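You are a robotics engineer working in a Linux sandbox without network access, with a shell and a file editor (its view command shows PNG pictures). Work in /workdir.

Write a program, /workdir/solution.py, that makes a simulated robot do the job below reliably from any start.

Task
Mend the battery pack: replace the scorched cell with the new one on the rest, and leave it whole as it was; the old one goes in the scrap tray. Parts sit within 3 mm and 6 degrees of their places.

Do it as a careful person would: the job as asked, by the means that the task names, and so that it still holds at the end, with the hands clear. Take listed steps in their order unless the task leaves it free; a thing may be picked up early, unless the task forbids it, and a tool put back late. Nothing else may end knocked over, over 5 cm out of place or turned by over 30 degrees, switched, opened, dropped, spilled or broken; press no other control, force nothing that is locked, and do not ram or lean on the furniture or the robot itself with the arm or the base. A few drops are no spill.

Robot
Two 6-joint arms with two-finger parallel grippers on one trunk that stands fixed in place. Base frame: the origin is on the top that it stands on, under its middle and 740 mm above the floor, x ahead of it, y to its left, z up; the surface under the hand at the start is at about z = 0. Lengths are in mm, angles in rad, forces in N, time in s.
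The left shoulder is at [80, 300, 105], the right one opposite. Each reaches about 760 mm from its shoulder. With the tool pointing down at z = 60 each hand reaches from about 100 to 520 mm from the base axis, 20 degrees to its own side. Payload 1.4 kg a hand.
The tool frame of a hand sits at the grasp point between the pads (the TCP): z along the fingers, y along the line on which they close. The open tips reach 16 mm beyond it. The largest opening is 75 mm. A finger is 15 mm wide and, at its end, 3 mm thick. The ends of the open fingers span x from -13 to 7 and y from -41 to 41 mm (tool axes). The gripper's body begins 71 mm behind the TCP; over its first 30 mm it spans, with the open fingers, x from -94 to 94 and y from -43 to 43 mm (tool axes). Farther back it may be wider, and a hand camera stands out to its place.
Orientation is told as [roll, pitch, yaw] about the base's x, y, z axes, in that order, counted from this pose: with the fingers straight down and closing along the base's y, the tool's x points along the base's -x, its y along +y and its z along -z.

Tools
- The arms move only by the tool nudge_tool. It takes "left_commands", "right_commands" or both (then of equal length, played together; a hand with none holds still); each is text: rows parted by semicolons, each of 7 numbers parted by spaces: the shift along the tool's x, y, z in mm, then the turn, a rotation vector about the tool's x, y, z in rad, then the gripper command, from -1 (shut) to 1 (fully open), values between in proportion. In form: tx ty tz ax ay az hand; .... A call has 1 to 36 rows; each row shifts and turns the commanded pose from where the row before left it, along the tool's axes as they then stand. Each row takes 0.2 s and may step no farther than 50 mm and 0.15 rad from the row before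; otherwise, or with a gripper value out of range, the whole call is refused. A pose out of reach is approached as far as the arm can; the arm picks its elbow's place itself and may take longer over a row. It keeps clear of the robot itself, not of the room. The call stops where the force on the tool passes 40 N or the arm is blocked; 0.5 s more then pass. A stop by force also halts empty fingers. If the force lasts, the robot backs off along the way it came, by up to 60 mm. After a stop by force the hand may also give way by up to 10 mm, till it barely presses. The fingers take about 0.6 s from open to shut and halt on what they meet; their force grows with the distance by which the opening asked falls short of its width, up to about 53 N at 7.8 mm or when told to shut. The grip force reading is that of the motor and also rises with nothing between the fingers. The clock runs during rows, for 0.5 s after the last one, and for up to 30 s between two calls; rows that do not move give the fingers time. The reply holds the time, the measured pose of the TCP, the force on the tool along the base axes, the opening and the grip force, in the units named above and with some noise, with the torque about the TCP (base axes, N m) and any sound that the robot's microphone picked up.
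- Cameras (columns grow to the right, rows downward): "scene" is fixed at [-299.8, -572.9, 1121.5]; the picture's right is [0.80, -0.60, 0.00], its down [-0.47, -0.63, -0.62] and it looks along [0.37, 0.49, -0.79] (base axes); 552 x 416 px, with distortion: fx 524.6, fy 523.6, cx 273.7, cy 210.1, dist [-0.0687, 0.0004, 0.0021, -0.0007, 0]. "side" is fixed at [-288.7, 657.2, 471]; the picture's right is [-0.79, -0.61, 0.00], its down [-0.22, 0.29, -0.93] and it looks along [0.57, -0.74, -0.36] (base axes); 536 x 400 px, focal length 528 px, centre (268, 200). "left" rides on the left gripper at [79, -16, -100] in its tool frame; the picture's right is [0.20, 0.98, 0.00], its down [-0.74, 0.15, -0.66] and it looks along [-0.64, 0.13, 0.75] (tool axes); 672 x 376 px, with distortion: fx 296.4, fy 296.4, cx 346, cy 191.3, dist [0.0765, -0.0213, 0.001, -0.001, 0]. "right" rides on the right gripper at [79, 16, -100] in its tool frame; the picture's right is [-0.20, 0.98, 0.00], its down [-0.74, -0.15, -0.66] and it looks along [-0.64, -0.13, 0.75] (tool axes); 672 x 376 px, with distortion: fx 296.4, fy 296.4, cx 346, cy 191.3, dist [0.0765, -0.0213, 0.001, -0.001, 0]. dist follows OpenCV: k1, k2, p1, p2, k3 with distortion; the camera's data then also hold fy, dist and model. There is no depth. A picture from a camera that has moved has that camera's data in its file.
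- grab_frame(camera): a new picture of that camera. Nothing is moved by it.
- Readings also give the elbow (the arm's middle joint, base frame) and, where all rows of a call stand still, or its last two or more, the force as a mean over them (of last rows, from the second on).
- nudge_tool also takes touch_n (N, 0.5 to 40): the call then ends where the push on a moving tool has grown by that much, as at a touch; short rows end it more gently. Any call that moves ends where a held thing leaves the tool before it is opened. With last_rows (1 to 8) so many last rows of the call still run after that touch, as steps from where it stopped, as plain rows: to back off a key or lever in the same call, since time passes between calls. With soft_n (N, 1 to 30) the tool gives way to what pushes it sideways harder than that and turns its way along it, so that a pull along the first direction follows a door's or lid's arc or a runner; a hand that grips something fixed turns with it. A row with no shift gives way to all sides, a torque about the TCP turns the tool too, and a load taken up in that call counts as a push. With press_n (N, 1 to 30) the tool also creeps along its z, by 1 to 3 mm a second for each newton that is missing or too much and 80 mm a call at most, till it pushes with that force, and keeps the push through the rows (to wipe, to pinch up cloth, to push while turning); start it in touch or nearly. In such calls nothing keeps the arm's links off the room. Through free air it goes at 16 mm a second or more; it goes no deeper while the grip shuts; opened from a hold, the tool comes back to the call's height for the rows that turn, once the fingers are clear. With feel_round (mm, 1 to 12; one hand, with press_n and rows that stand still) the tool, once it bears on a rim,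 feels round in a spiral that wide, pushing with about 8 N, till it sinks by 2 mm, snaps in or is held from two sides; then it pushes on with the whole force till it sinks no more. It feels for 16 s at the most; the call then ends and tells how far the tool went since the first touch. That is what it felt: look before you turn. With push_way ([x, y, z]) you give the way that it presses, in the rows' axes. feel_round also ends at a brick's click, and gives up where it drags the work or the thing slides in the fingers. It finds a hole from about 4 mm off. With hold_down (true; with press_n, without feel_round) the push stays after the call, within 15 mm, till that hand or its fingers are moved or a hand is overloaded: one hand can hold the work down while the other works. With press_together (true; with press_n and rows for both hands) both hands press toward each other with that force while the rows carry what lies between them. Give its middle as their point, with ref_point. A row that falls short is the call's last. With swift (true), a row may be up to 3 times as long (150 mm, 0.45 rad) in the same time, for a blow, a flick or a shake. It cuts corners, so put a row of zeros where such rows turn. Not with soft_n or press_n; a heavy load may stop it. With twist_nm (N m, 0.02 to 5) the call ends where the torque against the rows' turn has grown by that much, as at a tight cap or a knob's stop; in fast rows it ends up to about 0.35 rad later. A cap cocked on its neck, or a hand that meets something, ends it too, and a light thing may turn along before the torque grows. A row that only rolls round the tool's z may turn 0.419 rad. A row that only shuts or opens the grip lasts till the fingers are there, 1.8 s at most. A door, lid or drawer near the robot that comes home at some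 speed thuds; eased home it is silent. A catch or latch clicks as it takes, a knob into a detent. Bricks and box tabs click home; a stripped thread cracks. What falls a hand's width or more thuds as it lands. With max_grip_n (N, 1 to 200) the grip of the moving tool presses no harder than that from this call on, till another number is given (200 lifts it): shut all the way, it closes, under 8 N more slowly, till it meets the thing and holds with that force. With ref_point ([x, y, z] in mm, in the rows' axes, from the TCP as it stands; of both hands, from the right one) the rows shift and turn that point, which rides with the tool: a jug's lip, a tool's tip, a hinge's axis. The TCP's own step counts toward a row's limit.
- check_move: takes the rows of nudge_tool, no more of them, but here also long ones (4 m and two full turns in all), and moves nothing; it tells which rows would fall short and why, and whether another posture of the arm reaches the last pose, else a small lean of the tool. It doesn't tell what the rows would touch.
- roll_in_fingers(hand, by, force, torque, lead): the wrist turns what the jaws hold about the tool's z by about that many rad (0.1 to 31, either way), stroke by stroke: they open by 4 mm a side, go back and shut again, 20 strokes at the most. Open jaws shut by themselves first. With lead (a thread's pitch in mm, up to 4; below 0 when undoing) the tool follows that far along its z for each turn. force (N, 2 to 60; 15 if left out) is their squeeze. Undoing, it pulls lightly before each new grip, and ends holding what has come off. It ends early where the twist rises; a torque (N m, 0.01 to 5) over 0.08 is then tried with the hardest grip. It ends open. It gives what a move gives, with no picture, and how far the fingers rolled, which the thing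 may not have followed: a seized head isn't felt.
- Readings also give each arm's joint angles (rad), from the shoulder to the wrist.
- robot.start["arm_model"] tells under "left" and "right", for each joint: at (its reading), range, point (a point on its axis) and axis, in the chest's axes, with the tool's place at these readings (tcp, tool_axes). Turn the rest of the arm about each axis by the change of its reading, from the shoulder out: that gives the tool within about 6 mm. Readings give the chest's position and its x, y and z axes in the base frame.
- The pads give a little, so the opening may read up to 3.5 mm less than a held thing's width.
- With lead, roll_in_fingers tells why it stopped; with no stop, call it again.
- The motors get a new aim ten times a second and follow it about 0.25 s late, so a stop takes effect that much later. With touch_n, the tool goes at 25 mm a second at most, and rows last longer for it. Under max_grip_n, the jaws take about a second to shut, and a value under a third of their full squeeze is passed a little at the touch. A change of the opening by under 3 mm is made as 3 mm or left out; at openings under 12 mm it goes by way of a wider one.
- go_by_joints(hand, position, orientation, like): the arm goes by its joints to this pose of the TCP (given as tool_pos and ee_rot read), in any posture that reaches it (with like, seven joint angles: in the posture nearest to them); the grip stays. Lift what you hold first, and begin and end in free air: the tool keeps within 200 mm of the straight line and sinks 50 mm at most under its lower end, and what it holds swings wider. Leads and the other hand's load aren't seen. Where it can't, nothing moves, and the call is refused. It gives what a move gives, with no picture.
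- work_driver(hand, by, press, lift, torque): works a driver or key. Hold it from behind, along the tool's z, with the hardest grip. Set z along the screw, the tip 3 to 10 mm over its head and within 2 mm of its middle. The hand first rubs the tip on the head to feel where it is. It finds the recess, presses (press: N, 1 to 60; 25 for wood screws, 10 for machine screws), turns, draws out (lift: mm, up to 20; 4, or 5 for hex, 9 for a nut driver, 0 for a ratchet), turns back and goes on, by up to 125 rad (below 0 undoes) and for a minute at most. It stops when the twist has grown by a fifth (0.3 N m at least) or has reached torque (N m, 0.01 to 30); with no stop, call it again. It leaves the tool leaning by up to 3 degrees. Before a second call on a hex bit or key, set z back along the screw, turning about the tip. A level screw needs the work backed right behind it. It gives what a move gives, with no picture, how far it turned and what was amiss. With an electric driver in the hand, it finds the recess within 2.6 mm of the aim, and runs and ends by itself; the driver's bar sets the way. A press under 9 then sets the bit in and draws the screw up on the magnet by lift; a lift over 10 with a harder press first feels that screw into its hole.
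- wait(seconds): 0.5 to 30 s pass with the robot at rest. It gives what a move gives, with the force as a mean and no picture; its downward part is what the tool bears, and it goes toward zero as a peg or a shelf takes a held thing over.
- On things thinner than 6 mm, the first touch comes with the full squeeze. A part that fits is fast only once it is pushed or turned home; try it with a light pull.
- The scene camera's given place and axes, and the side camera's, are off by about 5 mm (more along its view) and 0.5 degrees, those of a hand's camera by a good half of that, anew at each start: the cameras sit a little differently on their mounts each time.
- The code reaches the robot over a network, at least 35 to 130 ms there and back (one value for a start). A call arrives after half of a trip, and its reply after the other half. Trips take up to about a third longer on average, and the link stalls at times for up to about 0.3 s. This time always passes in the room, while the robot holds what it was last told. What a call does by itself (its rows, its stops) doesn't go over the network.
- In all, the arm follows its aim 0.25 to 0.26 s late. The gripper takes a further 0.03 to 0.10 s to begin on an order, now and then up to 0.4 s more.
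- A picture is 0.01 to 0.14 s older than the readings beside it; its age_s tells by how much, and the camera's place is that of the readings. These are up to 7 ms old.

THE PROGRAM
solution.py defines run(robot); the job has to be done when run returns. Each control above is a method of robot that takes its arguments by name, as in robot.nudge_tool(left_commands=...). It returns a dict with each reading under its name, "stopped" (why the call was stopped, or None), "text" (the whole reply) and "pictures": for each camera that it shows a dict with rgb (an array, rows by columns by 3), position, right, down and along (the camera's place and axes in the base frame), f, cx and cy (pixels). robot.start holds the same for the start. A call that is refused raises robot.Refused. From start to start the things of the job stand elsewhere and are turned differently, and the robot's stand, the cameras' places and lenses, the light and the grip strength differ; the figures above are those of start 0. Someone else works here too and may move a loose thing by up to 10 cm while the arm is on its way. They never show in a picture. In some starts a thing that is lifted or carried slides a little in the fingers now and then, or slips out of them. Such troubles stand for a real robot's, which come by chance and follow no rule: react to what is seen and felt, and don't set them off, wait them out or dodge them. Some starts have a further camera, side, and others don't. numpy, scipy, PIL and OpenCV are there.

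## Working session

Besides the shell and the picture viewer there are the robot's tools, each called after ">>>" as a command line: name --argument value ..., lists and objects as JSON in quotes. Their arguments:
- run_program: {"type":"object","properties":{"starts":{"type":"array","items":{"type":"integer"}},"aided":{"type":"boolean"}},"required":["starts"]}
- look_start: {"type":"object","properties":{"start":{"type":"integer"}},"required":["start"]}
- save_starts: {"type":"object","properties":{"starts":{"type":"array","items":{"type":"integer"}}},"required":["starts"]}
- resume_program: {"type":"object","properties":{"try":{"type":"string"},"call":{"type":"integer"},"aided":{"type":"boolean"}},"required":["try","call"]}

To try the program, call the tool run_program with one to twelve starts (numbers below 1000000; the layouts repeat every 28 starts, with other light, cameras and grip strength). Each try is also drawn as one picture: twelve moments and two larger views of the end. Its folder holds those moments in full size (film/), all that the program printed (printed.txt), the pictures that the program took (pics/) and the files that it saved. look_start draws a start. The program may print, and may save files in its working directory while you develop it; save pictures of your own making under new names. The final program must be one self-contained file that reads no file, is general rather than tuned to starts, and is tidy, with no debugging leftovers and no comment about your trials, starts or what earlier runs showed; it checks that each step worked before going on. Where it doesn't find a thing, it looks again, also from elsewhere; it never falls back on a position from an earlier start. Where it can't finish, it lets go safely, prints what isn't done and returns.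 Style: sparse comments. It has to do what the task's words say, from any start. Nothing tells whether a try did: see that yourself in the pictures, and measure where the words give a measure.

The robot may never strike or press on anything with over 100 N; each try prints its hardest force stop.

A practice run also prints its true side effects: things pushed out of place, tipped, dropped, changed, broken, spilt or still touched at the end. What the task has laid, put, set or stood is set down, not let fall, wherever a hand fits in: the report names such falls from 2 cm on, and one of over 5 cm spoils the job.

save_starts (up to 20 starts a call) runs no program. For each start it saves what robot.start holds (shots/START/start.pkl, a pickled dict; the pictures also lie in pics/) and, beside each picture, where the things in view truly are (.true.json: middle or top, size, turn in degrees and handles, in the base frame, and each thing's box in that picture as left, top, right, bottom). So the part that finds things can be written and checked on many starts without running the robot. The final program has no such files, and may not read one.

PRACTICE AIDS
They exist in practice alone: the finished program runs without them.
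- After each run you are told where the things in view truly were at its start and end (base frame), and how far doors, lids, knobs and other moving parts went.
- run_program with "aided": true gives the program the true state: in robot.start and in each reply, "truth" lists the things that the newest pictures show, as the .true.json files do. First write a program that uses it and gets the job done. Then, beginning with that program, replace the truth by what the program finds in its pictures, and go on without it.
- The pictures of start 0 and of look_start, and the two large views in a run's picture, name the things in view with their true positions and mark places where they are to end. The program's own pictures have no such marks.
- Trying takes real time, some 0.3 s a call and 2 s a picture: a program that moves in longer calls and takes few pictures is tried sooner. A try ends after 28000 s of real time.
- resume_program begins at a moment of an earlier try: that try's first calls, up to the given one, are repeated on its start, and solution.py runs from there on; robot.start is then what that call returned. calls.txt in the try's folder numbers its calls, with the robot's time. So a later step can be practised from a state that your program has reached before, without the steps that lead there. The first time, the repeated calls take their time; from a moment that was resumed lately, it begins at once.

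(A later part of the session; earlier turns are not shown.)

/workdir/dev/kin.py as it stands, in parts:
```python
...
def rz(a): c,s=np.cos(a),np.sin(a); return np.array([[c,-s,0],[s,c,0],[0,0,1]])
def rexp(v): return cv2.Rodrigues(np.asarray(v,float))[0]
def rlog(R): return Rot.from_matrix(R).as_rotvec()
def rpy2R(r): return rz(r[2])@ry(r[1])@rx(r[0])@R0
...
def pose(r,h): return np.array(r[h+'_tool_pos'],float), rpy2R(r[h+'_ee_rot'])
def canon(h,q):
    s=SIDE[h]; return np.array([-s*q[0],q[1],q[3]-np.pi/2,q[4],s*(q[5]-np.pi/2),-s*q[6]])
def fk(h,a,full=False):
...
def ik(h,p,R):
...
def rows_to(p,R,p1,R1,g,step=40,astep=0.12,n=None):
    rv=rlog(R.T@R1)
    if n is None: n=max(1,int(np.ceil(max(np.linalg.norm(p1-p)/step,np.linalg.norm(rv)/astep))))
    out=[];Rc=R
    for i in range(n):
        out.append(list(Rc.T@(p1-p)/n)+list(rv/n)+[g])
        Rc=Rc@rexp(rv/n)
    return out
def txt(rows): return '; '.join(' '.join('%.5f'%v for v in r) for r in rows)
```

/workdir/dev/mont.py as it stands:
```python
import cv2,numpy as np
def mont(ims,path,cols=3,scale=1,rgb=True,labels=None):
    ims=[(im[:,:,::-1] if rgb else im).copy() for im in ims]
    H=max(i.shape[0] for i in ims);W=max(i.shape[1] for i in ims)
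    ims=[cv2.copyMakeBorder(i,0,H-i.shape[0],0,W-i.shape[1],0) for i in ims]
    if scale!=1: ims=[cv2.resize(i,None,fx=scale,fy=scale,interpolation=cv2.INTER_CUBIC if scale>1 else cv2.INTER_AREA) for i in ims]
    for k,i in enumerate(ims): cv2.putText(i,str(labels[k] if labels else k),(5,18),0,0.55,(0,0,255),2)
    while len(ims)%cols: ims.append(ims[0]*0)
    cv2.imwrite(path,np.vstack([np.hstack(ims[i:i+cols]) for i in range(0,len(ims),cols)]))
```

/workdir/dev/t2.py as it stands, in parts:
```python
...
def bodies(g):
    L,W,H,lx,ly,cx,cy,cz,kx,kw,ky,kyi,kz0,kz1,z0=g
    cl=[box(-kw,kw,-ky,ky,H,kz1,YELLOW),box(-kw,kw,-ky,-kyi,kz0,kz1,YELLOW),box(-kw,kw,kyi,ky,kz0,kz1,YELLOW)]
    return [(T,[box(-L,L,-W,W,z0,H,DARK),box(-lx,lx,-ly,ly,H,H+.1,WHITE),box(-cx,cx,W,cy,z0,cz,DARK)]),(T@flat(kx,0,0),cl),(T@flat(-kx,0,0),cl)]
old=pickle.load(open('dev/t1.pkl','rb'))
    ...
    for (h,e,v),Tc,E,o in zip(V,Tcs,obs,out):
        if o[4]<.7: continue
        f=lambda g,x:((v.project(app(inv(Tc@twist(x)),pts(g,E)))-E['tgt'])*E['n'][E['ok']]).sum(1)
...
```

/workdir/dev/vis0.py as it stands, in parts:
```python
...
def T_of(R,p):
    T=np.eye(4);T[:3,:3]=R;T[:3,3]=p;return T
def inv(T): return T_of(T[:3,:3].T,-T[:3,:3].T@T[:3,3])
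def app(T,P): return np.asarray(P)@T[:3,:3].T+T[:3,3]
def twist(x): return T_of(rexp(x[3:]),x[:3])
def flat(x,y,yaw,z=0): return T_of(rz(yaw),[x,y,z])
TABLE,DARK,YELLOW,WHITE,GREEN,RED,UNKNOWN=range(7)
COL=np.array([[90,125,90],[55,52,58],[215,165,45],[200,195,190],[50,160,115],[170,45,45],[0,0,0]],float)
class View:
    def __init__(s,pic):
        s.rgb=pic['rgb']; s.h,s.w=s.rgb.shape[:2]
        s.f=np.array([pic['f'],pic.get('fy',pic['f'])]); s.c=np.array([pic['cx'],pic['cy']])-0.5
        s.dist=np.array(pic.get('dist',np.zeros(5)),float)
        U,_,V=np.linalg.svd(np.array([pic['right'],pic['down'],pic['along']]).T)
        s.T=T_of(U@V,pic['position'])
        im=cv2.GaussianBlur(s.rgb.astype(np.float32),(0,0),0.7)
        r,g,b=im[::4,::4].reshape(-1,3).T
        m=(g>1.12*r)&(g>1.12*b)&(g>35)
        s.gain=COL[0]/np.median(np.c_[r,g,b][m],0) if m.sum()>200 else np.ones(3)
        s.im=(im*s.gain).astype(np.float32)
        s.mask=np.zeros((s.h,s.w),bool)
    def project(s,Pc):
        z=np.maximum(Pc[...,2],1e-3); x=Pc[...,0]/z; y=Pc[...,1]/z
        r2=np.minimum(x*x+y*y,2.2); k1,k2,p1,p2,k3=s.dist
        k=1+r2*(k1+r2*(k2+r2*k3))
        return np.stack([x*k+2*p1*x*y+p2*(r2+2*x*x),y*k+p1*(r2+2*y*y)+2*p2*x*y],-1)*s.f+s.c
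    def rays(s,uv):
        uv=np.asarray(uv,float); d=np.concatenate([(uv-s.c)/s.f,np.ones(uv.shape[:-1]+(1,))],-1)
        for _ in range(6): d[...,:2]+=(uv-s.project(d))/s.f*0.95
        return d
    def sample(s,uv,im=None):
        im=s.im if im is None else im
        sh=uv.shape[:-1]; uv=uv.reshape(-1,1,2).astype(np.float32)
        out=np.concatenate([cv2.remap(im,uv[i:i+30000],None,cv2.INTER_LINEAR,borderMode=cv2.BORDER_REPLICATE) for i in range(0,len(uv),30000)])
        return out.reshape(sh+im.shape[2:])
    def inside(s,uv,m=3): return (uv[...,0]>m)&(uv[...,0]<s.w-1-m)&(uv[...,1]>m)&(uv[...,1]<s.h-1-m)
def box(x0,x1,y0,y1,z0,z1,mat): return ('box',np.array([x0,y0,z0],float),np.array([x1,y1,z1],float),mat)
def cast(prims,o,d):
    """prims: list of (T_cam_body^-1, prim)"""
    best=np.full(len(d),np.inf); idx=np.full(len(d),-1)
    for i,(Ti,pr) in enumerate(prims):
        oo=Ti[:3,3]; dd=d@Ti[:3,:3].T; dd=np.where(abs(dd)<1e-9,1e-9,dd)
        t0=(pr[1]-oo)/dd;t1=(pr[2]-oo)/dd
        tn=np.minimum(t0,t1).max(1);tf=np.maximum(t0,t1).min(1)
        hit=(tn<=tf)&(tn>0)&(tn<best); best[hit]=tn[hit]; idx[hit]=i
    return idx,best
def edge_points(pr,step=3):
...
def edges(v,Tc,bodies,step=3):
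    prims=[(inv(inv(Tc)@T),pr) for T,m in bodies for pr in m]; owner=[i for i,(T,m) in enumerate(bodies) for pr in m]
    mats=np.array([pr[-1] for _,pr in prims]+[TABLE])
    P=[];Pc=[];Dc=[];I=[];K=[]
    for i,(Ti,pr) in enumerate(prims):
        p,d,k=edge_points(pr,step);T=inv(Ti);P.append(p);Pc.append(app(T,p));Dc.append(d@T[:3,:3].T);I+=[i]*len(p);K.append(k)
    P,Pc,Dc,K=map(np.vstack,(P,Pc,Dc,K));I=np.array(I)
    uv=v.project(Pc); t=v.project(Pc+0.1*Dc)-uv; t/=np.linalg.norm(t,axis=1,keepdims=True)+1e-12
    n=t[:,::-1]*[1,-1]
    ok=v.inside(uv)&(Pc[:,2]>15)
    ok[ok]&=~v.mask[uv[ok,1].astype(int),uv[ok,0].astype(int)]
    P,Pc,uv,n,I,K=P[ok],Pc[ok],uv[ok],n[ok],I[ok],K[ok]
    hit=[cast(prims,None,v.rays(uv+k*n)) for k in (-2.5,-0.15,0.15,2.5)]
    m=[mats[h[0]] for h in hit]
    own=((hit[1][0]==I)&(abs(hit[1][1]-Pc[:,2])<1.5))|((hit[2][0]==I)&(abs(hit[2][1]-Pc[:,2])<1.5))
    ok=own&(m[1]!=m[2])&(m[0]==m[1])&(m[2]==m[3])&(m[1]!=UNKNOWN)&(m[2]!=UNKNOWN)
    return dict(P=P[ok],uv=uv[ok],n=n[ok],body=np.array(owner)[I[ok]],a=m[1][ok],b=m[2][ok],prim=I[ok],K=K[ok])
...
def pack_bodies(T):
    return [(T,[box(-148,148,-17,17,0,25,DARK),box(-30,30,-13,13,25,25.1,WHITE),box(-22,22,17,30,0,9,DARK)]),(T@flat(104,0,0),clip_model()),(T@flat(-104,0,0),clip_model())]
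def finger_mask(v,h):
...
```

```bash
cd /workdir; cat > dev/t3.py <<'EOF'
import sys; sys.path.insert(0,'dev')
from vis0 import *; from mont import *
log=pickle.load(open('runs/004_start1/log.pkl','rb'))
out=pickle.load(open('dev/t2.pkl','rb'))
P=[e['pic']['rgb'] for h in ('right','left') for e in [e for e in log[1:] if e['h']==h and 'pic' in e][:24]]
ims=[]
for i in (1,10,16,20,26,30,34,12):
    E=out[i][6];im=cv2.resize(P[i][:250],None,fx=1.5,fy=1.5,interpolation=cv2.INTER_CUBIC)
    for u in E['uv'][~E['ok']]: cv2.circle(im,tuple(np.round(u*1.5).astype(int)),2,(255,0,0),-1)
    for u,n,r in zip(E['uv'][E['ok']],E['n'][E['ok']],E['r']):
        cv2.line(im,tuple(np.round(u*1.5).astype(int)),tuple(np.round((u-n*r*8)*1.5).astype(int)),(0,255,255),1)
    ims.append(im)
mont(ims,'v/a.png',2)
EOF
python3 dev/t3.py
```

```text
(no output)
```

View /workdir/v/a.png

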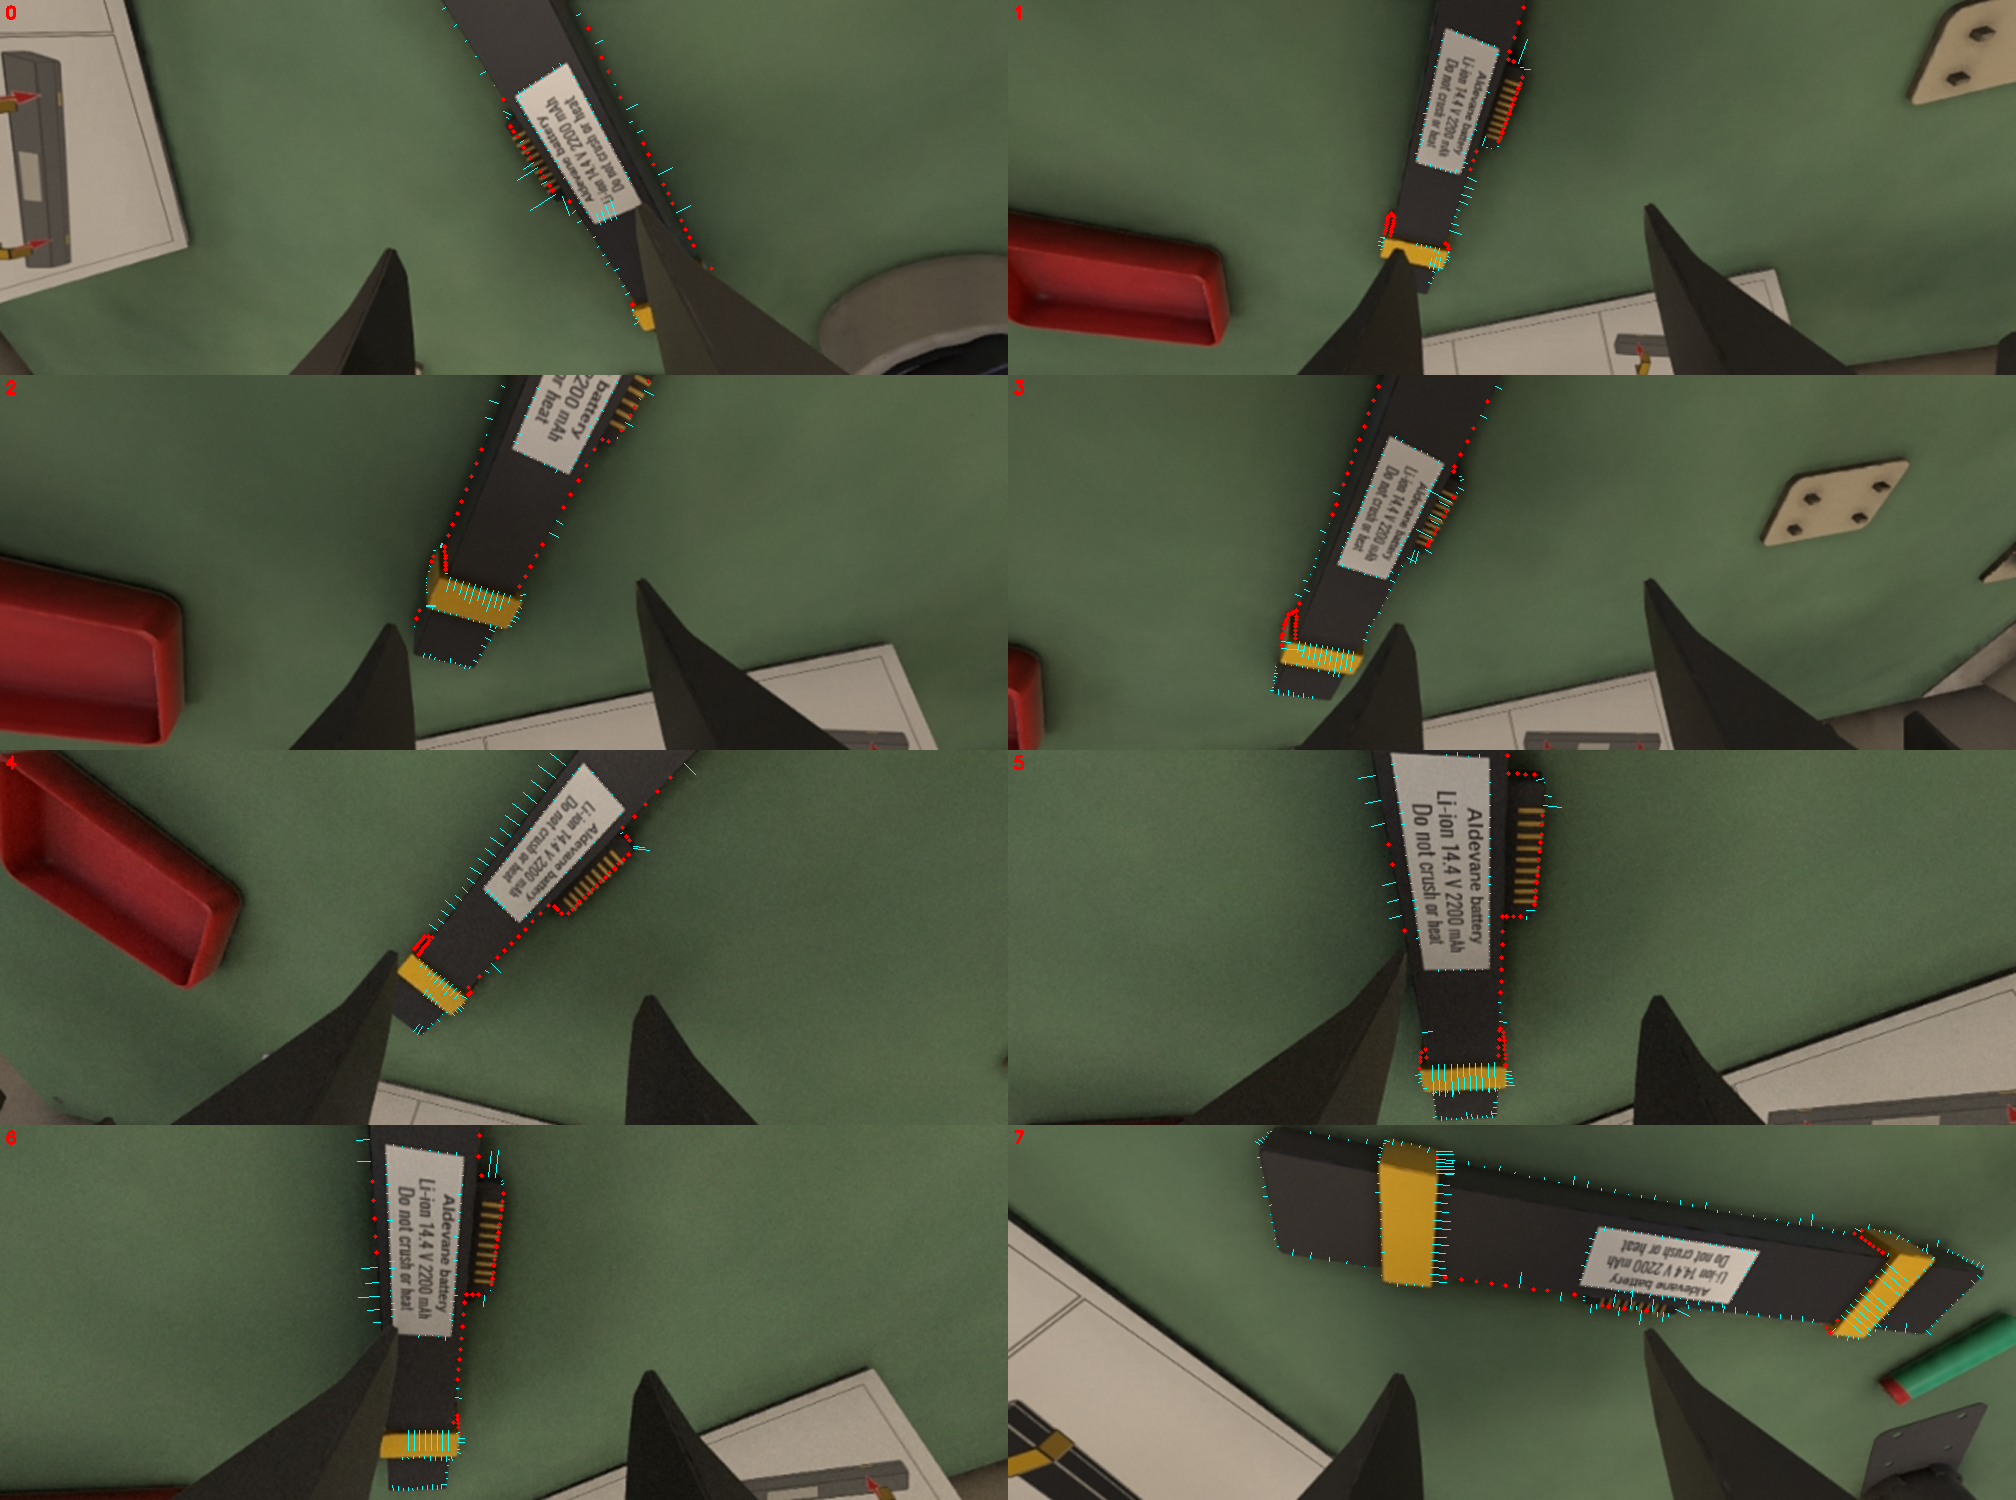

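```bash
cd /workdir; python3 - <<'EOF'
s=open('dev/vis0.py').read()
s=s.replace("best=np.full(len(d),np.inf); idx=np.full(len(d),-1)","best=np.full(len(d),np.inf); idx=np.full(len(d),-1); top=np.ones(len(d),bool)")
s=s.replace("best[hit]=tn[hit]; idx[hit]=i\n    return idx,best","best[hit]=tn[hit]; idx[hit]=i; top[hit]=np.minimum(t0,t1).argmax(1)[hit]==2\n    return idx,best,top")
s=s.replace("m=[mats[h[0]] for h in hit]","m=[mats[h[0]]+7*~h[2] for h in hit]")
s=s.replace("ok=own&(m[1]!=m[2])&(m[0]==m[1])&(m[2]==m[3])&(m[1]!=UNKNOWN)&(m[2]!=UNKNOWN)","ok=own&(m[1]!=m[2])&(m[0]==m[1])&(m[2]==m[3])&(m[1]%7!=UNKNOWN)&(m[2]%7!=UNKNOWN)&((m[1]%7!=DARK)|(m[2]%7!=DARK))&(app(Tc,Pc)[:,2]>4)")
s=s.replace("class View:","COL=np.vstack([COL,COL*0.5])\nclass View:")
s=s.replace("(-2.5,-0.15,0.15,2.5)","(-1.8,-0.15,0.15,1.8)")
s=s.replace("box(-30,30,-13,13,25,25.1,WHITE),box(-22,22,17,30,0,9,DARK)","box(-35,35,-12.3,12.3,25,25.1,WHITE),box(-23,23,17,30,0,9.5,UNKNOWN)")
open('dev/vis0.py','w').write(s)
EOF
sed -i 's/box(-cx,cx,W,cy,z0,cz,DARK)/box(-cx,cx,W,cy,z0,cz,UNKNOWN)/; s/if o\[4\]<.7/if o[4]<.6/' dev/t2.py; python3 dev/t2.py
cat > dev/t4.py <<'EOF'
import sys; sys.path.insert(0,'dev')
from vis0 import *
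from scipy.optimize import least_squares
np.set_printoptions(precision=2,suppress=True,linewidth=220)
out=pickle.load(open(sys.argv[1] if len(sys.argv)>1 else 'dev/t2.pkl','rb'))
log=pickle.load(open('runs/004_start1/log.pkl','rb'))
for h in ('right','left'):
  D=[o for o in out if o[0]==h]
  L=[e for e in log[1:] if e['h']==h]
  A=[ik(h,*pose(e['r'],h)) for e in L]; S=[np.sign(A[i+1]-A[i]) for i in range(24)]
  M=inv(T_of(*pose(D[0][1],h)[::-1]))@D[0][3]
  def grav(a):
    p,R,P,Ax,J=fk(h,a,True); com=[P[0],(P[1]+P[2])/2,(P[2]+P[3])/2,(P[3]+P[4])/2,P[4],(P[4]+p)/2]; ms=[0,1.2,0.9,.4,.35,.6]
    return np.array([sum(np.cross(com[k]-P[j],[0,0,-9.81*ms[k]])@Ax[j] for k in range(j,6))/1000 for j in range(6)])
  G=[grav(a) for a in A[1:25]]
  for name,use in (('offs+mount',[1,1,0,0,0,0]),('+base',[1,1,1,0,0,0]),('+grav',[1,1,1,1,0,0]),('+backlash',[1,1,1,0,1,0]),('+grav+backlash',[1,1,1,1,1,0]),('+gain',[1,1,1,1,1,1])):
    sig=np.r_[[.05]*6,[3]*3,[.005]*3,[3]*3,[.01]*3,[.02]*6,[.02]*6,[.03]*6]*np.repeat(use,6)
    def res(z,raw=False):
        x=z*sig;o=[]
        for i,d in enumerate(D):
            a=A[i+1]; a=a+x[:6]+x[18:24]*G[i]-x[24:30]*S[i]+x[30:36]*(a-[0,.3,0,1.2,0,0])
            p,R=fk(h,a); Bc=flat(217,-20,0); Tc=Bc@twist(x[12:18])@inv(Bc)@T_of(R,p)@M@twist(x[6:12])
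            e=inv(d[2])@Tc; e=np.r_[e[:3,3],rlog(e[:3,:3])]
            if raw: e=inv(d[2]@inv(M))@Tc@inv(M); o.append(np.r_[e[:3,3],57*rlog(e[:3,:3])]); continue
            C=np.linalg.inv(d[5])+np.diag([.3]*3+[.002]*3)**2
            o.append(np.linalg.solve(np.linalg.cholesky(C),e))
        return np.array(o) if raw else np.r_[np.concatenate(o),z]
    s=least_squares(res,np.zeros(36),loss='soft_l1',f_scale=2);x=s.x*sig
    print(h,name,round(s.cost),'med',np.median(abs(res(s.x,True)),0));print('   off',x[:6]*57,'mount',x[6:9],x[9:12]*57,'base',x[12:15],x[15:18]*57);print('   grav',x[18:24]*1e3,'bl',x[24:30]*1e3,'gain',x[30:]*100)
EOF
python3 dev/t4.py
```

```text
[0.82 0.85 0.79 0.9  0.89 0.84 0.96 0.8  0.82 0.76 0.85 0.66 0.83 0.83 0.72 0.96 0.75 0.81 0.79 0.89 0.71 0.74 0.72 0.9  0.92 0.82 0.7  0.82 0.86 0.92 0.66 0.81 0.81 0.81 0.64 0.82 0.88 0.81 0.8  0.86 0.85 0.8  0.94
 0.85 0.76 0.71 0.68 0.82]
{'L': 147.38, 'W': 16.79, 'H': 25.0, 'lx': 35.24, 'ly': 12.43, 'cx': 22.0, 'cy': 30.0, 'cz': 9.0, 'kx': 104.0, 'kw': 9.08, 'ky': 20.43, 'kyi': 17.17, 'kz0': 2.0, 'kz1': 27.73, 'z0': 0.0}
[0.9  0.96 0.9  0.92 0.91 0.91 1.   0.89 0.86 0.8  0.93 0.78 0.87 0.94 0.81 0.96 0.82 0.92 0.84 0.97 0.87 0.81 0.84 0.89 0.96 0.94 0.79 0.93 0.94 0.92 0.78 0.9  0.86 0.94 0.79 0.88 0.9  0.88 0.89 0.91 0.98 0.96 0.97
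 0.91 0.94 0.92 0.79 0.94]
{'L': 147.23, 'W': 16.75, 'H': 25.0, 'lx': 35.26, 'ly': 12.33, 'cx': 22.0, 'cy': 30.0, 'cz': 9.0, 'kx': 104.0, 'kw': 9.11, 'ky': 20.45, 'kyi': 17.12, 'kz0': 2.0, 'kz1': 27.67, 'z0': 0.0}
[0.92 0.96 0.92 0.91 0.97 0.91 1.   0.89 0.86 0.8  0.94 0.8  0.88 0.96 0.8  0.96 0.82 0.92 0.86 0.97 0.87 0.81 0.84 0.89 0.96 0.95 0.79 0.93 0.96 0.92 0.8  0.9  0.89 0.95 0.8  0.9  0.91 0.81 0.88 0.95 0.96 0.96 0.97
 0.91 0.94 0.93 0.81 0.94]
{'L': 147.17, 'W': 16.74, 'H': 25.0, 'lx': 35.25, 'ly': 12.3, 'cx': 22.0, 'cy': 30.0, 'cz': 9.0, 'kx': 104.0, 'kw': 9.12, 'ky': 20.46, 'kyi': 17.09, 'kz0': 2.0, 'kz1': 27.64, 'z0': 0.0}
right offs+mount 272 med [1.16 1.34 1.05 0.42 0.68 0.32]
   off [ 2.06 -1.49  2.24 -3.96 -0.37  3.08] mount [ 0.32 -0.33 -0.32] [-0.66 -0.2  -0.14] base [0. 0. 0.] [0. 0. 0.]
   grav [0. 0. 0. 0. 0. 0.] bl [0. 0. 0. 0. 0. 0.] gain [0. 0. 0. 0. 0. 0.]
right +base 95 med [0.74 0.71 0.61 0.35 0.27 0.26]
   off [ 0.45  0.13  0.29 -3.41  0.61  0.89] mount [ 0.8   0.99 -2.3 ] [-0.38  0.05  0.03] base [-7.38 -1.28 -2.11] [ 0.38 -1.44 -0.84]
   grav [0. 0. 0. 0. 0. 0.] bl [0. 0. 0. 0. 0. 0.] gain [0. 0. 0. 0. 0. 0.]
right +grav 90 med [0.63 0.7  0.46 0.34 0.24 0.26]
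   off [ 0.5  -0.45  1.5  -3.4   0.58  0.89] mount [ 0.75  0.58 -1.78] [-0.33  0.07  0.05] base [-6.9  -0.75 -1.82] [ 0.37 -1.42 -0.9 ]
   grav [ 0.    1.   -4.18  8.49  5.65  3.3 ] bl [0. 0. 0. 0. 0. 0.] gain [0. 0. 0. 0. 0. 0.]
right +backlash 46 med [0.35 0.39 0.37 0.23 0.25 0.09]
   off [ 0.6   0.71 -0.54 -2.96  0.25  1.13] mount [ 0.64  0.66 -1.27] [-0.25  0.09  0.07] base [-8.55 -2.61 -1.29] [ 0.63 -1.39 -0.7 ]
   grav [ 0. -0. -0. -0.  0.  0.] bl [ 2.86 -0.35 -0.2   1.01  2.67  1.68] gain [0. 0. 0. 0. 0. 0.]
right +grav+backlash 42 med [0.31 0.38 0.42 0.26 0.24 0.09]
   off [ 0.54  0.31 -0.79 -2.92  0.19  1.04] mount [ 0.72 -0.46 -0.05] [-0.23  0.11  0.09] base [-9.15 -2.59 -0.32] [ 0.6  -1.32 -0.74]
   grav [-0.    0.86  0.76  9.08  0.5   1.52] bl [2.9  0.38 0.42 1.39 3.07 1.71] gain [0. 0. 0. 0. 0. 0.]
right +gain 41 med [0.3  0.4  0.4  0.24 0.23 0.08]
   off [ 0.48  0.19 -0.23 -3.21  0.17  1.02] mount [ 0.69 -0.29 -0.33] [-0.22  0.12  0.1 ] base [-9.1  -2.44  0.07] [ 0.52 -1.27 -0.76]
   grav [-0.    0.79 -0.14 11.93  2.02  0.07] bl [2.92 0.34 0.44 1.5  3.09 1.47] gain [ 0.12 -0.28 -0.25  0.18  0.31 -0.06]
left offs+mount 268 med [1.48 0.73 0.72 0.37 0.38 0.26]
   off [ 0.16  1.   -0.78  1.36  3.23  6.73] mount [0.67 0.09 3.56] [ 0.97 -0.98 -0.53] base [0. 0. 0.] [0. 0. 0.]
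   grav [0. 0. 0. 0. 0. 0.] bl [0. 0. 0. 0. 0. 0.] gain [0. 0. 0. 0. 0. 0.]
left +base 82 med [0.57 0.47 0.43 0.17 0.18 0.23]
   off [-0.3   0.04  0.21  2.28  2.49  5.66] mount [-0.87  0.6   0.98] [ 0.39 -0.12 -0.03] base [ 9.16 -5.51 -3.55] [ 0.15 -0.27 -0.77]
   grav [0. 0. 0. 0. 0. 0.] bl [0. 0. 0. 0. 0. 0.] gain [0. 0. 0. 0. 0. 0.]
left +grav 77 med [0.52 0.44 0.33 0.15 0.21 0.21]
   off [-0.31 -0.26  1.51  2.3   2.47  5.67] mount [-0.96 -0.43  1.77] [ 0.34 -0.08  0.01] base [ 9.3  -5.67 -3.64] [ 0.31 -0.22 -0.77]
   grav [ 0.    0.19 -4.99 12.58  3.27 39.03] bl [0. 0. 0. 0. 0. 0.] gain [0. 0. 0. 0. 0. 0.]
left +backlash 42 med [0.44 0.32 0.21 0.21 0.19 0.07]
   off [-0.21  0.47 -0.24  2.63  2.6   5.96] mount [-1.34  0.69  1.08] [ 0.21 -0.03  0.06] base [ 7.8 -5.8 -3.4] [-0.06 -0.23 -0.66]
   grav [ 0.  0.  0.  0. -0.  0.] bl [ 2.71  0.93 -0.22  0.51  1.3   2.19] gain [0. 0. 0. 0. 0. 0.]
left +grav+backlash 39 med [0.36 0.3  0.25 0.16 0.19 0.07]
   off [-0.24  0.15 -0.04  2.58  2.6   5.93] mount [-1.3  -0.95  2.5 ] [ 0.26 -0.01  0.07] base [ 7.77 -5.67 -2.34] [ 0.06 -0.19 -0.67]
   grav [-0.    0.32 -0.84 11.74 14.4   2.98] bl [ 2.65  0.98 -0.37  0.6   1.3   2.22] gain [0. 0. 0. 0. 0. 0.]
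left +gain 37 med [0.35 0.24 0.28 0.14 0.21 0.08]
   off [-0.35 -0.42  0.36  2.59  2.58  5.94] mount [-1.29 -0.84  2.77] [ 0.18 -0.01  0.08] base [ 7.58 -5.58 -1.91] [ 0.02 -0.2  -0.67]
   grav [ 0.    2.01 -2.34 13.11  1.23  5.6 ] bl [ 2.64  1.06 -0.4   0.56  1.14  2.92] gain [-0.22 -1.23 -0.06  0.03 -0.89  0.18]
```

```bash
cd /workdir; cat dev/kin.py > solution.py; cat >> solution.py <<'EOF'
def run(robot):
    r=robot.start; h='right'
    log=[]
    rng=np.random.default_rng(0)
    p,R=pose(r,h)
    def path(As,tag,still=0):
        nonlocal p,R,r
        rows=[]
        for a in As:
            p1,R1=fk(h,a); rows+=rows_to(p,R,p1,R1,1); p,R=p1,R1
        r=robot.nudge_tool(**{h+'_commands':txt(rows+[[0]*6+[1]]*still)})
        log.append((tag,np.array(As[-1]),now(),r))
    def now(): return (ik(h,*pose(r,h))+canon(h,r[h+'_joint angles']))/2
    a0=ik(h,np.array([280,-110,90.]),rpy2R([0,0,.3]))
    db=np.array([7,22,19,18,20,14])*1e-3; ce=np.array([0,-5,0,-2,0,0])*1e-3
    path([a0],'go',2)
    for i in range(40):
        a=now(); path([a+ce],'centre')
        a=now(); s=np.where(rng.random(6)<.5+(a0-a)*8,1,-1)
        path([a+ce+s*db*rng.uniform(.5,1.7,6)],'step',1)
        path([log[-1][1]],'wait',1)
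    for i in range(16):
        s=np.array([1,1,-1,1,1,1])*(1 if i%8<4 else -1)
        path([a0+ce-s*(db+.025)],'back')
        t=a0+ce+s*db
        path([t-s*.025*k for k in ((1,.75,.5,.25,0) if i<8 else (0,))],'appr',1)
    for i in range(30):
        a=now(); s=np.where(rng.random(6)<.5+(a0-a)*8,1,-1); c=a+ce
        path([c],'centre')
        path([c+s*db*rng.uniform(.8,2.5,6)],'dummy') if False else None
        amp=s*db*rng.uniform(.8,3,6)
        path([c+amp,c],'pulse'); log[-1]=log[-1]+(amp,)
    pickle.dump(log,open('log.pkl','wb'))
EOF
```

```text
(no output)
```

>>> run_program --starts '[1]'

```text
start 1: the program ran to its end; ended at 204 s after 213 calls; force stops 0; side effects: none; picture: runs/005_start1/film.png
truly, at the start (base frame, mm): battery shell middle [221.0, -15.0, 8.0], turned -35.0 degrees; cell middle [72.0, 129.0, 9.0], turned 25.0 degrees; battery lid middle [217.0, -20.0, 15.0], turned -35.0 degrees; lid clip middle [132.0, 39.0, 15.0], turned -35.0 degrees; lid clip middle [303.0, -79.0, 15.0], turned -35.0 degrees; scrap tray top [286.0, -288.0, 4.0], turned -125.0 degrees; scrap tray middle [286.0, -288.0, 14.0], turned -125.0 degrees; rest middle [270.0, 260.0, 7.0], turned -90.0 degrees; leaflet middle [523.0, -34.0, 133.0], turned -89.0 degrees; orange keycap middle [231.0, 522.0, 12.0], turned -90.0 degrees; switch plate middle [350.0, 580.0, 16.0], turned -90.0 degrees; thumb nut middle [290.0, 580.0, 12.0], turned 0.0 degrees; keycap board middle [265.0, 580.0, 7.0], turned -90.0 degrees; red keycap middle [173.0, 522.0, 12.0], turned -90.0 degrees; purple keycap middle [231.0, 580.0, 12.0], turned -90.0 degrees; blue keycap middle [173.0, 580.0, 12.0], turned -90.0 degrees
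truly, at the end (base frame, mm): battery shell middle [221.0, -15.0, 8.0], turned -35.0 degrees; cell middle [72.0, 129.0, 9.0], turned 25.0 degrees; battery lid middle [217.0, -20.0, 15.0], turned -35.0 degrees; lid clip middle [132.0, 39.0, 15.0], turned -35.0 degrees; lid clip middle [303.0, -79.0, 15.0], turned -35.0 degrees; scrap tray top [286.0, -288.0, 4.0], turned -125.0 degrees; rest middle [270.0, 260.0, 7.0], turned -90.0 degrees; scrap tray middle [286.0, -288.0, 14.0], turned -125.0 degrees; leaflet middle [523.0, -34.0, 133.0], turned -89.0 degrees; orange keycap middle [231.0, 522.0, 12.0], turned -90.0 degrees; switch plate middle [350.0, 580.0, 16.0], turned -90.0 degrees; thumb nut middle [290.0, 580.0, 12.0], turned 0.0 degrees; keycap board middle [265.0, 580.0, 7.0], turned -90.0 degrees; red keycap middle [173.0, 522.0, 12.0], turned -90.0 degrees; purple keycap middle [231.0, 580.0, 12.0], turned -90.0 degrees; blue keycap middle [173.0, 580.0, 12.0], turned -90.0 degrees
```

```bash
cd /workdir; python3 -c "import matplotlib; print(matplotlib.__version__)"; cat > dev/plot.py <<'EOF'
import cv2,numpy as np
def scatter(sets,title='',W=420,H=320,xl=None,yl=None):
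    im=np.full((H,W,3),255,np.uint8); X=np.concatenate([s[0] for s in sets]);Y=np.concatenate([s[1] for s in sets])
    xl=xl or (X.min()-1e-9,X.max()+1e-9);yl=yl or (Y.min()-1e-9,Y.max()+1e-9)
    fx=lambda x:int(35+(x-xl[0])/(xl[1]-xl[0])*(W-45));fy=lambda y:int(H-20-(y-yl[0])/(yl[1]-yl[0])*(H-40))
    def ticks(l):
        st=10**np.floor(np.log10((l[1]-l[0])/2)); st*=2 if (l[1]-l[0])/st>10 else 1; return np.arange(np.ceil(l[0]/st)*st,l[1],st)
    for t in ticks(xl): cv2.line(im,(fx(t),20),(fx(t),H-20),(220,)*3); cv2.putText(im,'%g'%round(t,6),(fx(t)-8,H-5),0,.35,(0,0,0))
    for t in ticks(yl): cv2.line(im,(35,fy(t)),(W-10,fy(t)),(220,)*3); cv2.putText(im,'%g'%round(t,6),(2,fy(t)+3),0,.35,(0,0,0))
    for s,c in zip(sets,[(200,0,0),(0,0,220),(0,150,0),(150,0,150)]):
        for x,y in zip(*s): cv2.circle(im,(fx(x),fy(y)),2,c,-1)
    cv2.putText(im,title,(100,14),0,.45,(0,0,0)); return im
EOF
cat > dev/id2.py <<'EOF'
import sys; sys.path.insert(0,'dev')
from kin import *; from plot import *; from mont import *
np.set_printoptions(precision=1,suppress=True,linewidth=220)
log=pickle.load(open('runs/005_start1/log.pkl','rb'))
S=[];Pl=[];C=[]
for i,e in enumerate(log):
    if e[0]=='step': S.append([e[1]-log[i-1][2],e[2]-log[i-1][2],log[i+1][2]-log[i-1][2]])
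    if e[0]=='centre': C.append(e[2]-log[i-1][2])
    if e[0]=='pulse': Pl.append([e[4],e[2]-log[i-1][2]])
    if e[0]=='appr': print((e[1]-e[2])*1e3)
S=np.array(S)*1e3;Pl=np.array(Pl)*1e3;print('centre',np.std(C,0)*1e3,np.abs(C).max(0)*1e3)
mont([scatter([(S[:,0,j],S[:,1,j]),(S[:,0,j],S[:,2,j])],'step j%d'%j) for j in range(6)]+[scatter([(Pl[:,0,j],Pl[:,1,j])],'pulse j%d'%j) for j in range(6)],'v/a.png',3,rgb=False)
EOF
python3 dev/id2.py
```

```text
[  8.1  20.7 -20.6  18.9  19.9   9.1]
[ 10.2  18.8 -19.7  19.6  24.9   9.7]
[  9.4  20.3 -19.3  15.2  23.5   7.4]
[  6.3  18.9 -19.8  16.1  23.5   6.3]
[ -6.3 -37.7  28.3 -27.4 -21.5  -8.8]
[ -7.4 -30.5  19.3 -22.2 -25.5  -8.4]
[ -7.5 -31.7  16.  -17.3 -27.   -9. ]
[ -1.8 -32.6  18.4 -18.4 -21.8  -7.3]
[10.  10.7 -6.3 11.8 23.7 13.5]
[  6.2  14.5 -14.1  16.9  22.7  11.7]
[ 4.6 12.  -7.3 13.3 27.7  8.1]
[  3.1   5.  -10.3  19.5  23.4   8.1]
[-13.3 -32.6  18.  -19.3 -21.2 -22.3]
[ -9.  -34.1  19.6 -21.4 -23.5 -17.5]
[-12.4 -33.8  22.8 -24.9 -23.5 -19.9]
[ -9.4 -34.1  18.1 -20.8 -26.8 -16.9]
centre [1.1 0.9 1.  1.4 1.8 1. ] [3.2 2.6 2.9 3.8 4.4 2.5]Traceback (most recent call last):
  File "<string>", line 1, in <module>
    import matplotlib; print(matplotlib.__version__)
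    ^^^^^^^^^^^^^^^^^
ModuleNotFoundError: No module named 'matplotlib'
```

View /workdir/v/a.png

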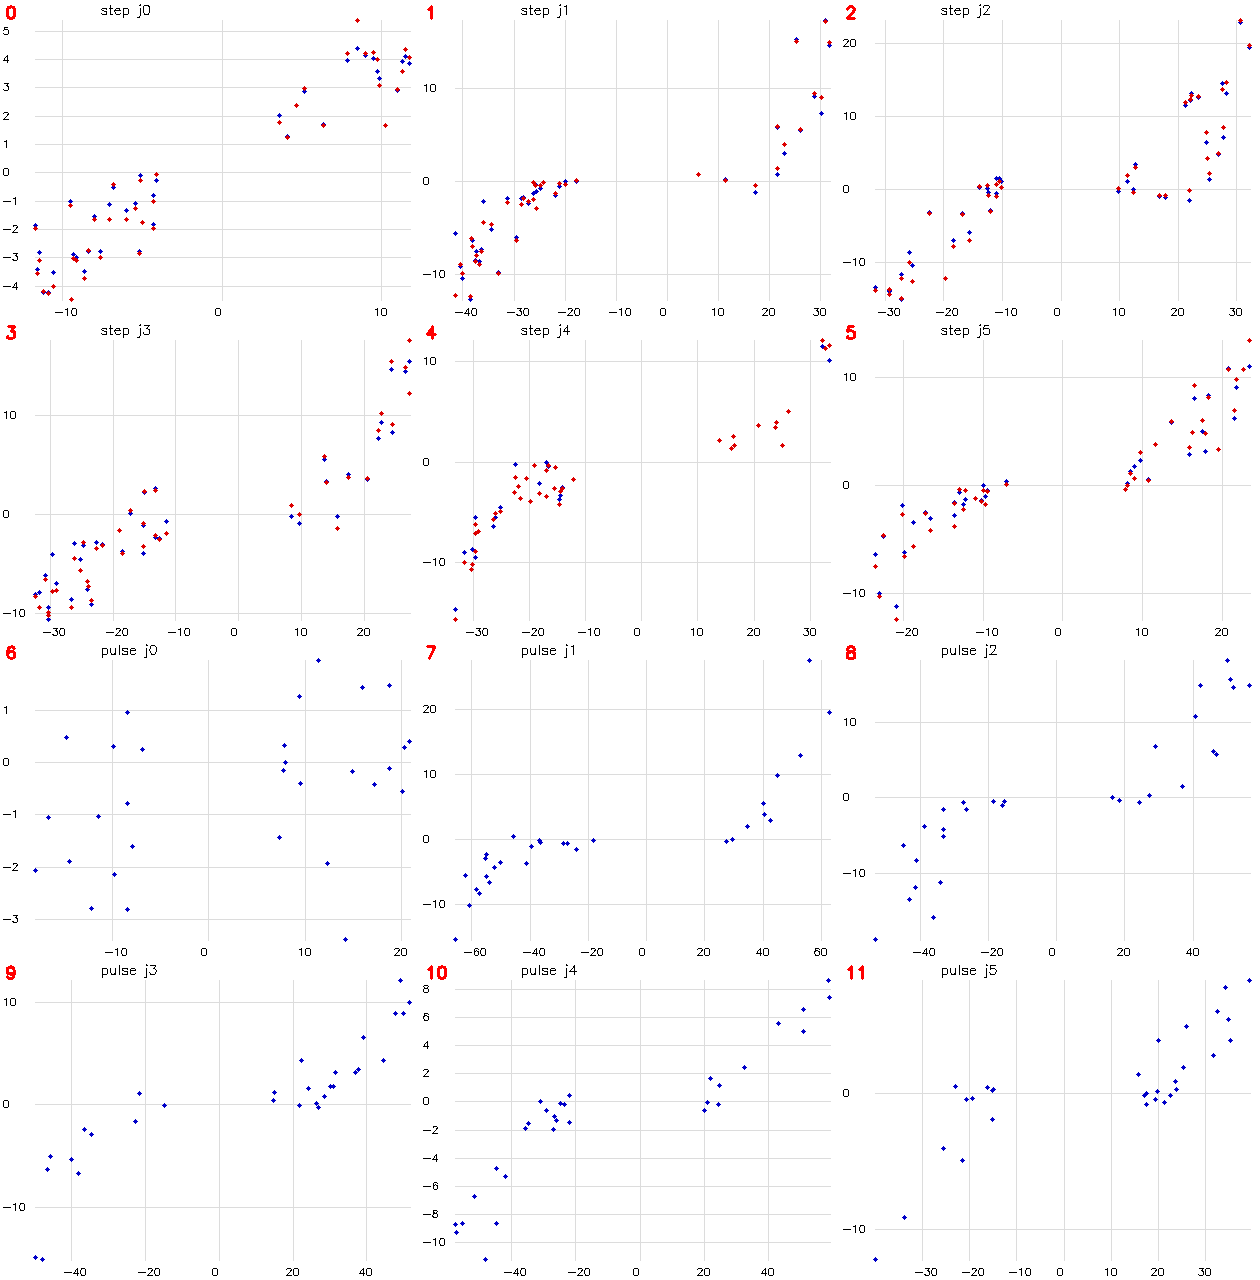

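```bash
cd /workdir; cat > dev/exp.py <<'EOF'
def T_of(R,p):
    T=np.eye(4);T[:3,:3]=R;T[:3,3]=p;return T
def inv(T): return T_of(T[:3,:3].T,-T[:3,:3].T@T[:3,3])
def app(T,P): return np.asarray(P)@T[:3,:3].T+T[:3,3]
def twist(x): return T_of(rexp(x[3:]),x[:3])
def flat(x,y,yaw,z=0): return T_of(rz(yaw),[x,y,z])
np.set_printoptions(precision=1,suppress=True,linewidth=200)
CAL={'right':(np.radians([0.6,0.71,-0.54,-2.96,0.25,1.13]),np.r_[-8.55,-2.61,-1.29,np.radians([.63,-1.39,-.7])]),
     'left':(np.radians([-0.21,0.47,-0.24,2.63,2.6,5.96]),np.r_[7.8,-5.8,-3.4,np.radians([-.06,-.23,-.66])])}
DB=np.array([7,22,19,18,21,14])*1e-3; CE=np.array([0,-5,0,-2,0,0])*1e-3
LOG=[]
class Arm:
    def __init__(s,robot,h):
        s.robot=robot;s.h=h;s.r=robot.start;s.c=pose(s.r,h);s.g=np.clip(s.r[h+'_gripper_width']/37.5-1,-1,1)
        Bc=flat(217,-20,0); s.B=Bc@twist(CAL[h][1])@inv(Bc); s.off=CAL[h][0]
    def a(s): return (ik(s.h,*pose(s.r,s.h))+canon(s.h,s.r[s.h+'_joint angles']))/2
    def T(s,a=None):
        p,R=fk(s.h,(s.a() if a is None else a)+s.off); return s.B@T_of(R,p)
    def ik(s,T):
        T=inv(s.B)@T; return ik(s.h,T[:3,3],T[:3,:3])-s.off
    def send(s,As,still=1,tag='',**kw):
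        rows=[]
        for a in As:
            p1,R1=fk(s.h,a); rows+=rows_to(*s.c,p1,R1,s.g); s.c=p1,R1
        s.r=s.robot.nudge_tool(**{s.h+'_commands':txt(rows+[[0]*6+[s.g]]*still)},**kw)
        s.show(tag)
    def show(s,tag):
        r=s.r;h=s.h;LOG.append(dict(h=h,r=r,cmd=s.c,tag=tag))
        if tag or r['stopped']: print(len(LOG),h,tag,'t',r['t'],r['stopped'],'tcp',s.T()[:3,3],'cmd-read',s.c[0]-pose(r,h)[0],'F',r[h+'_force'],'w',r[h+'_gripper_width'],r[h+'_grasp_force'],[l for l in r['text'].split('\n') if 'sound' in l or 'hear' in l])
    def grip(s,w,tag='grip',**kw):
        s.g=np.clip(w/37.5-1,-1,1); s.send([],4,tag,**kw)
    def goto(s,T,tol=1.0,n=8,step=25,tag='goto'):
        at=s.ik(T); T0=s.T(); a=s.a()
        k=max(1,int(np.ceil(max(np.linalg.norm(T[:3,3]-T0[:3,3])/step,np.linalg.norm(rlog(T0[:3,:3].T@T[:3,:3]))/.1))))
        rv=rlog(T0[:3,:3].T@T[:3,:3]); As=[]
        for i in range(1,k+1):
            b=s.ik(T_of(T0[:3,:3]@rexp(rv*i/k),T0[:3,3]+(T[:3,3]-T0[:3,3])*i/k)); As.append(b+CE+DB*np.clip((b-a)/.003,-1,1)*.85); a=b
        s.send(As)
        extra=np.zeros(6)
        for it in range(n):
            e=at-s.a(); d=s.T()[:3,3]-T[:3,3]
            if np.linalg.norm(d)<tol and abs(e).max()<.012: break
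            mv=abs(e)>np.array([2,2,2,3,3,4])*1e-3; a=s.a()
            s.send([np.where(mv,at+np.sign(e)*(DB*.85+extra),a)+CE])
            e2=at-s.a(); extra=np.where(mv&(np.sign(e2)==np.sign(e))&(abs(e2)>.5*abs(e)),extra+.003,0)
        s.show(tag+' it%d'%it if n else tag)
    def shift(s,d,n=1,tag='shift',**kw):
        p,R=s.c; s.send([ik(s.h,p+np.array(d)*i/n,R) for i in range(1,n+1)],2,tag,**kw)
    def pic(s,cam=None,tag=''):
        cam=cam or s.h
        g=s.robot.grab_frame(camera=cam);LOG.append(dict(pic=g['pictures'][cam],cam=cam,tag=tag,r=s.r,truth=g.get('truth')))
        if g.get('truth'): print('   truth',[(t['name'],t['centre'],t['yaw'],t.get('tilt')) for t in g['truth'] if 'centre' in t and any(w in t['name'] for w in('cell','clip','batt'))])
def tool(p,yaw,pitch=0,roll=0): return T_of(rpy2R([roll,pitch,yaw]),p)
def look(p,yaw,pitch,d): 
    T=tool(p,yaw,pitch); return T@T_of(np.eye(3),[-5,0,-d])
def save(): pickle.dump(LOG,open('log.pkl','wb'))
EOF
cat > dev/e1.py <<'EOF'
def run(robot):
    L,R=Arm(robot,'left'),Arm(robot,'right')
    yaw=np.arctan2(-118,171); P=flat(217.4,-20,yaw)
    try:
        R.goto(tool([290,-150,130],0),n=0)
        R.goto(tool(app(P,[104,0,70]),yaw),2)
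        L.goto(tool([280,200,130],0),n=0)
        L.goto(look(app(P,[60,0,15]),-1.5,-.8,120),3)
        L.pic()
        R.goto(tool(app(P,[104,0,24]),yaw),1,step=10)
        L.pic();R.pic()
        R.grip(0)
        L.pic();R.pic()
        for i in range(5):
            R.shift([0,0,6]); L.pic()
        R.pic()
        R.shift([0,0,-30],6); L.pic()
        R.grip(60); L.pic()
    finally: save()
EOF
cat dev/kin.py dev/exp.py dev/e1.py > solution.py
cat > dev/pics.py <<'EOF'
import sys,glob,pickle; sys.path.insert(0,'dev')
from mont import *
run=sorted(glob.glob('runs/*'))[-1] if len(sys.argv)<2 or sys.argv[1]=='-' else glob.glob('runs/'+sys.argv[1]+'*')[0]
log=pickle.load(open(run+'/log.pkl','rb'))
P=[e for e in log if 'pic' in e]
idx=eval(sys.argv[2]) if len(sys.argv)>2 else range(len(P))
idx=[i for i in idx if i<len(P)]
cols=int(sys.argv[3]) if len(sys.argv)>3 else 3; sc=float(sys.argv[4]) if len(sys.argv)>4 else 1
crop=eval(sys.argv[5]) if len(sys.argv)>5 else (0,999,0,999)
g=lambda im:(255*(im/255.)**0.7).astype(np.uint8)
mont([g(P[i]['pic']['rgb'][crop[0]:crop[1],crop[2]:crop[3]]) for i in idx],'v/a.png',cols,sc,labels=['%d %s %s'%(i,P[i]['cam'],P[i]['tag']) for i in idx]); print(run,len(P))
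EOF
```

```text
(no output)
```

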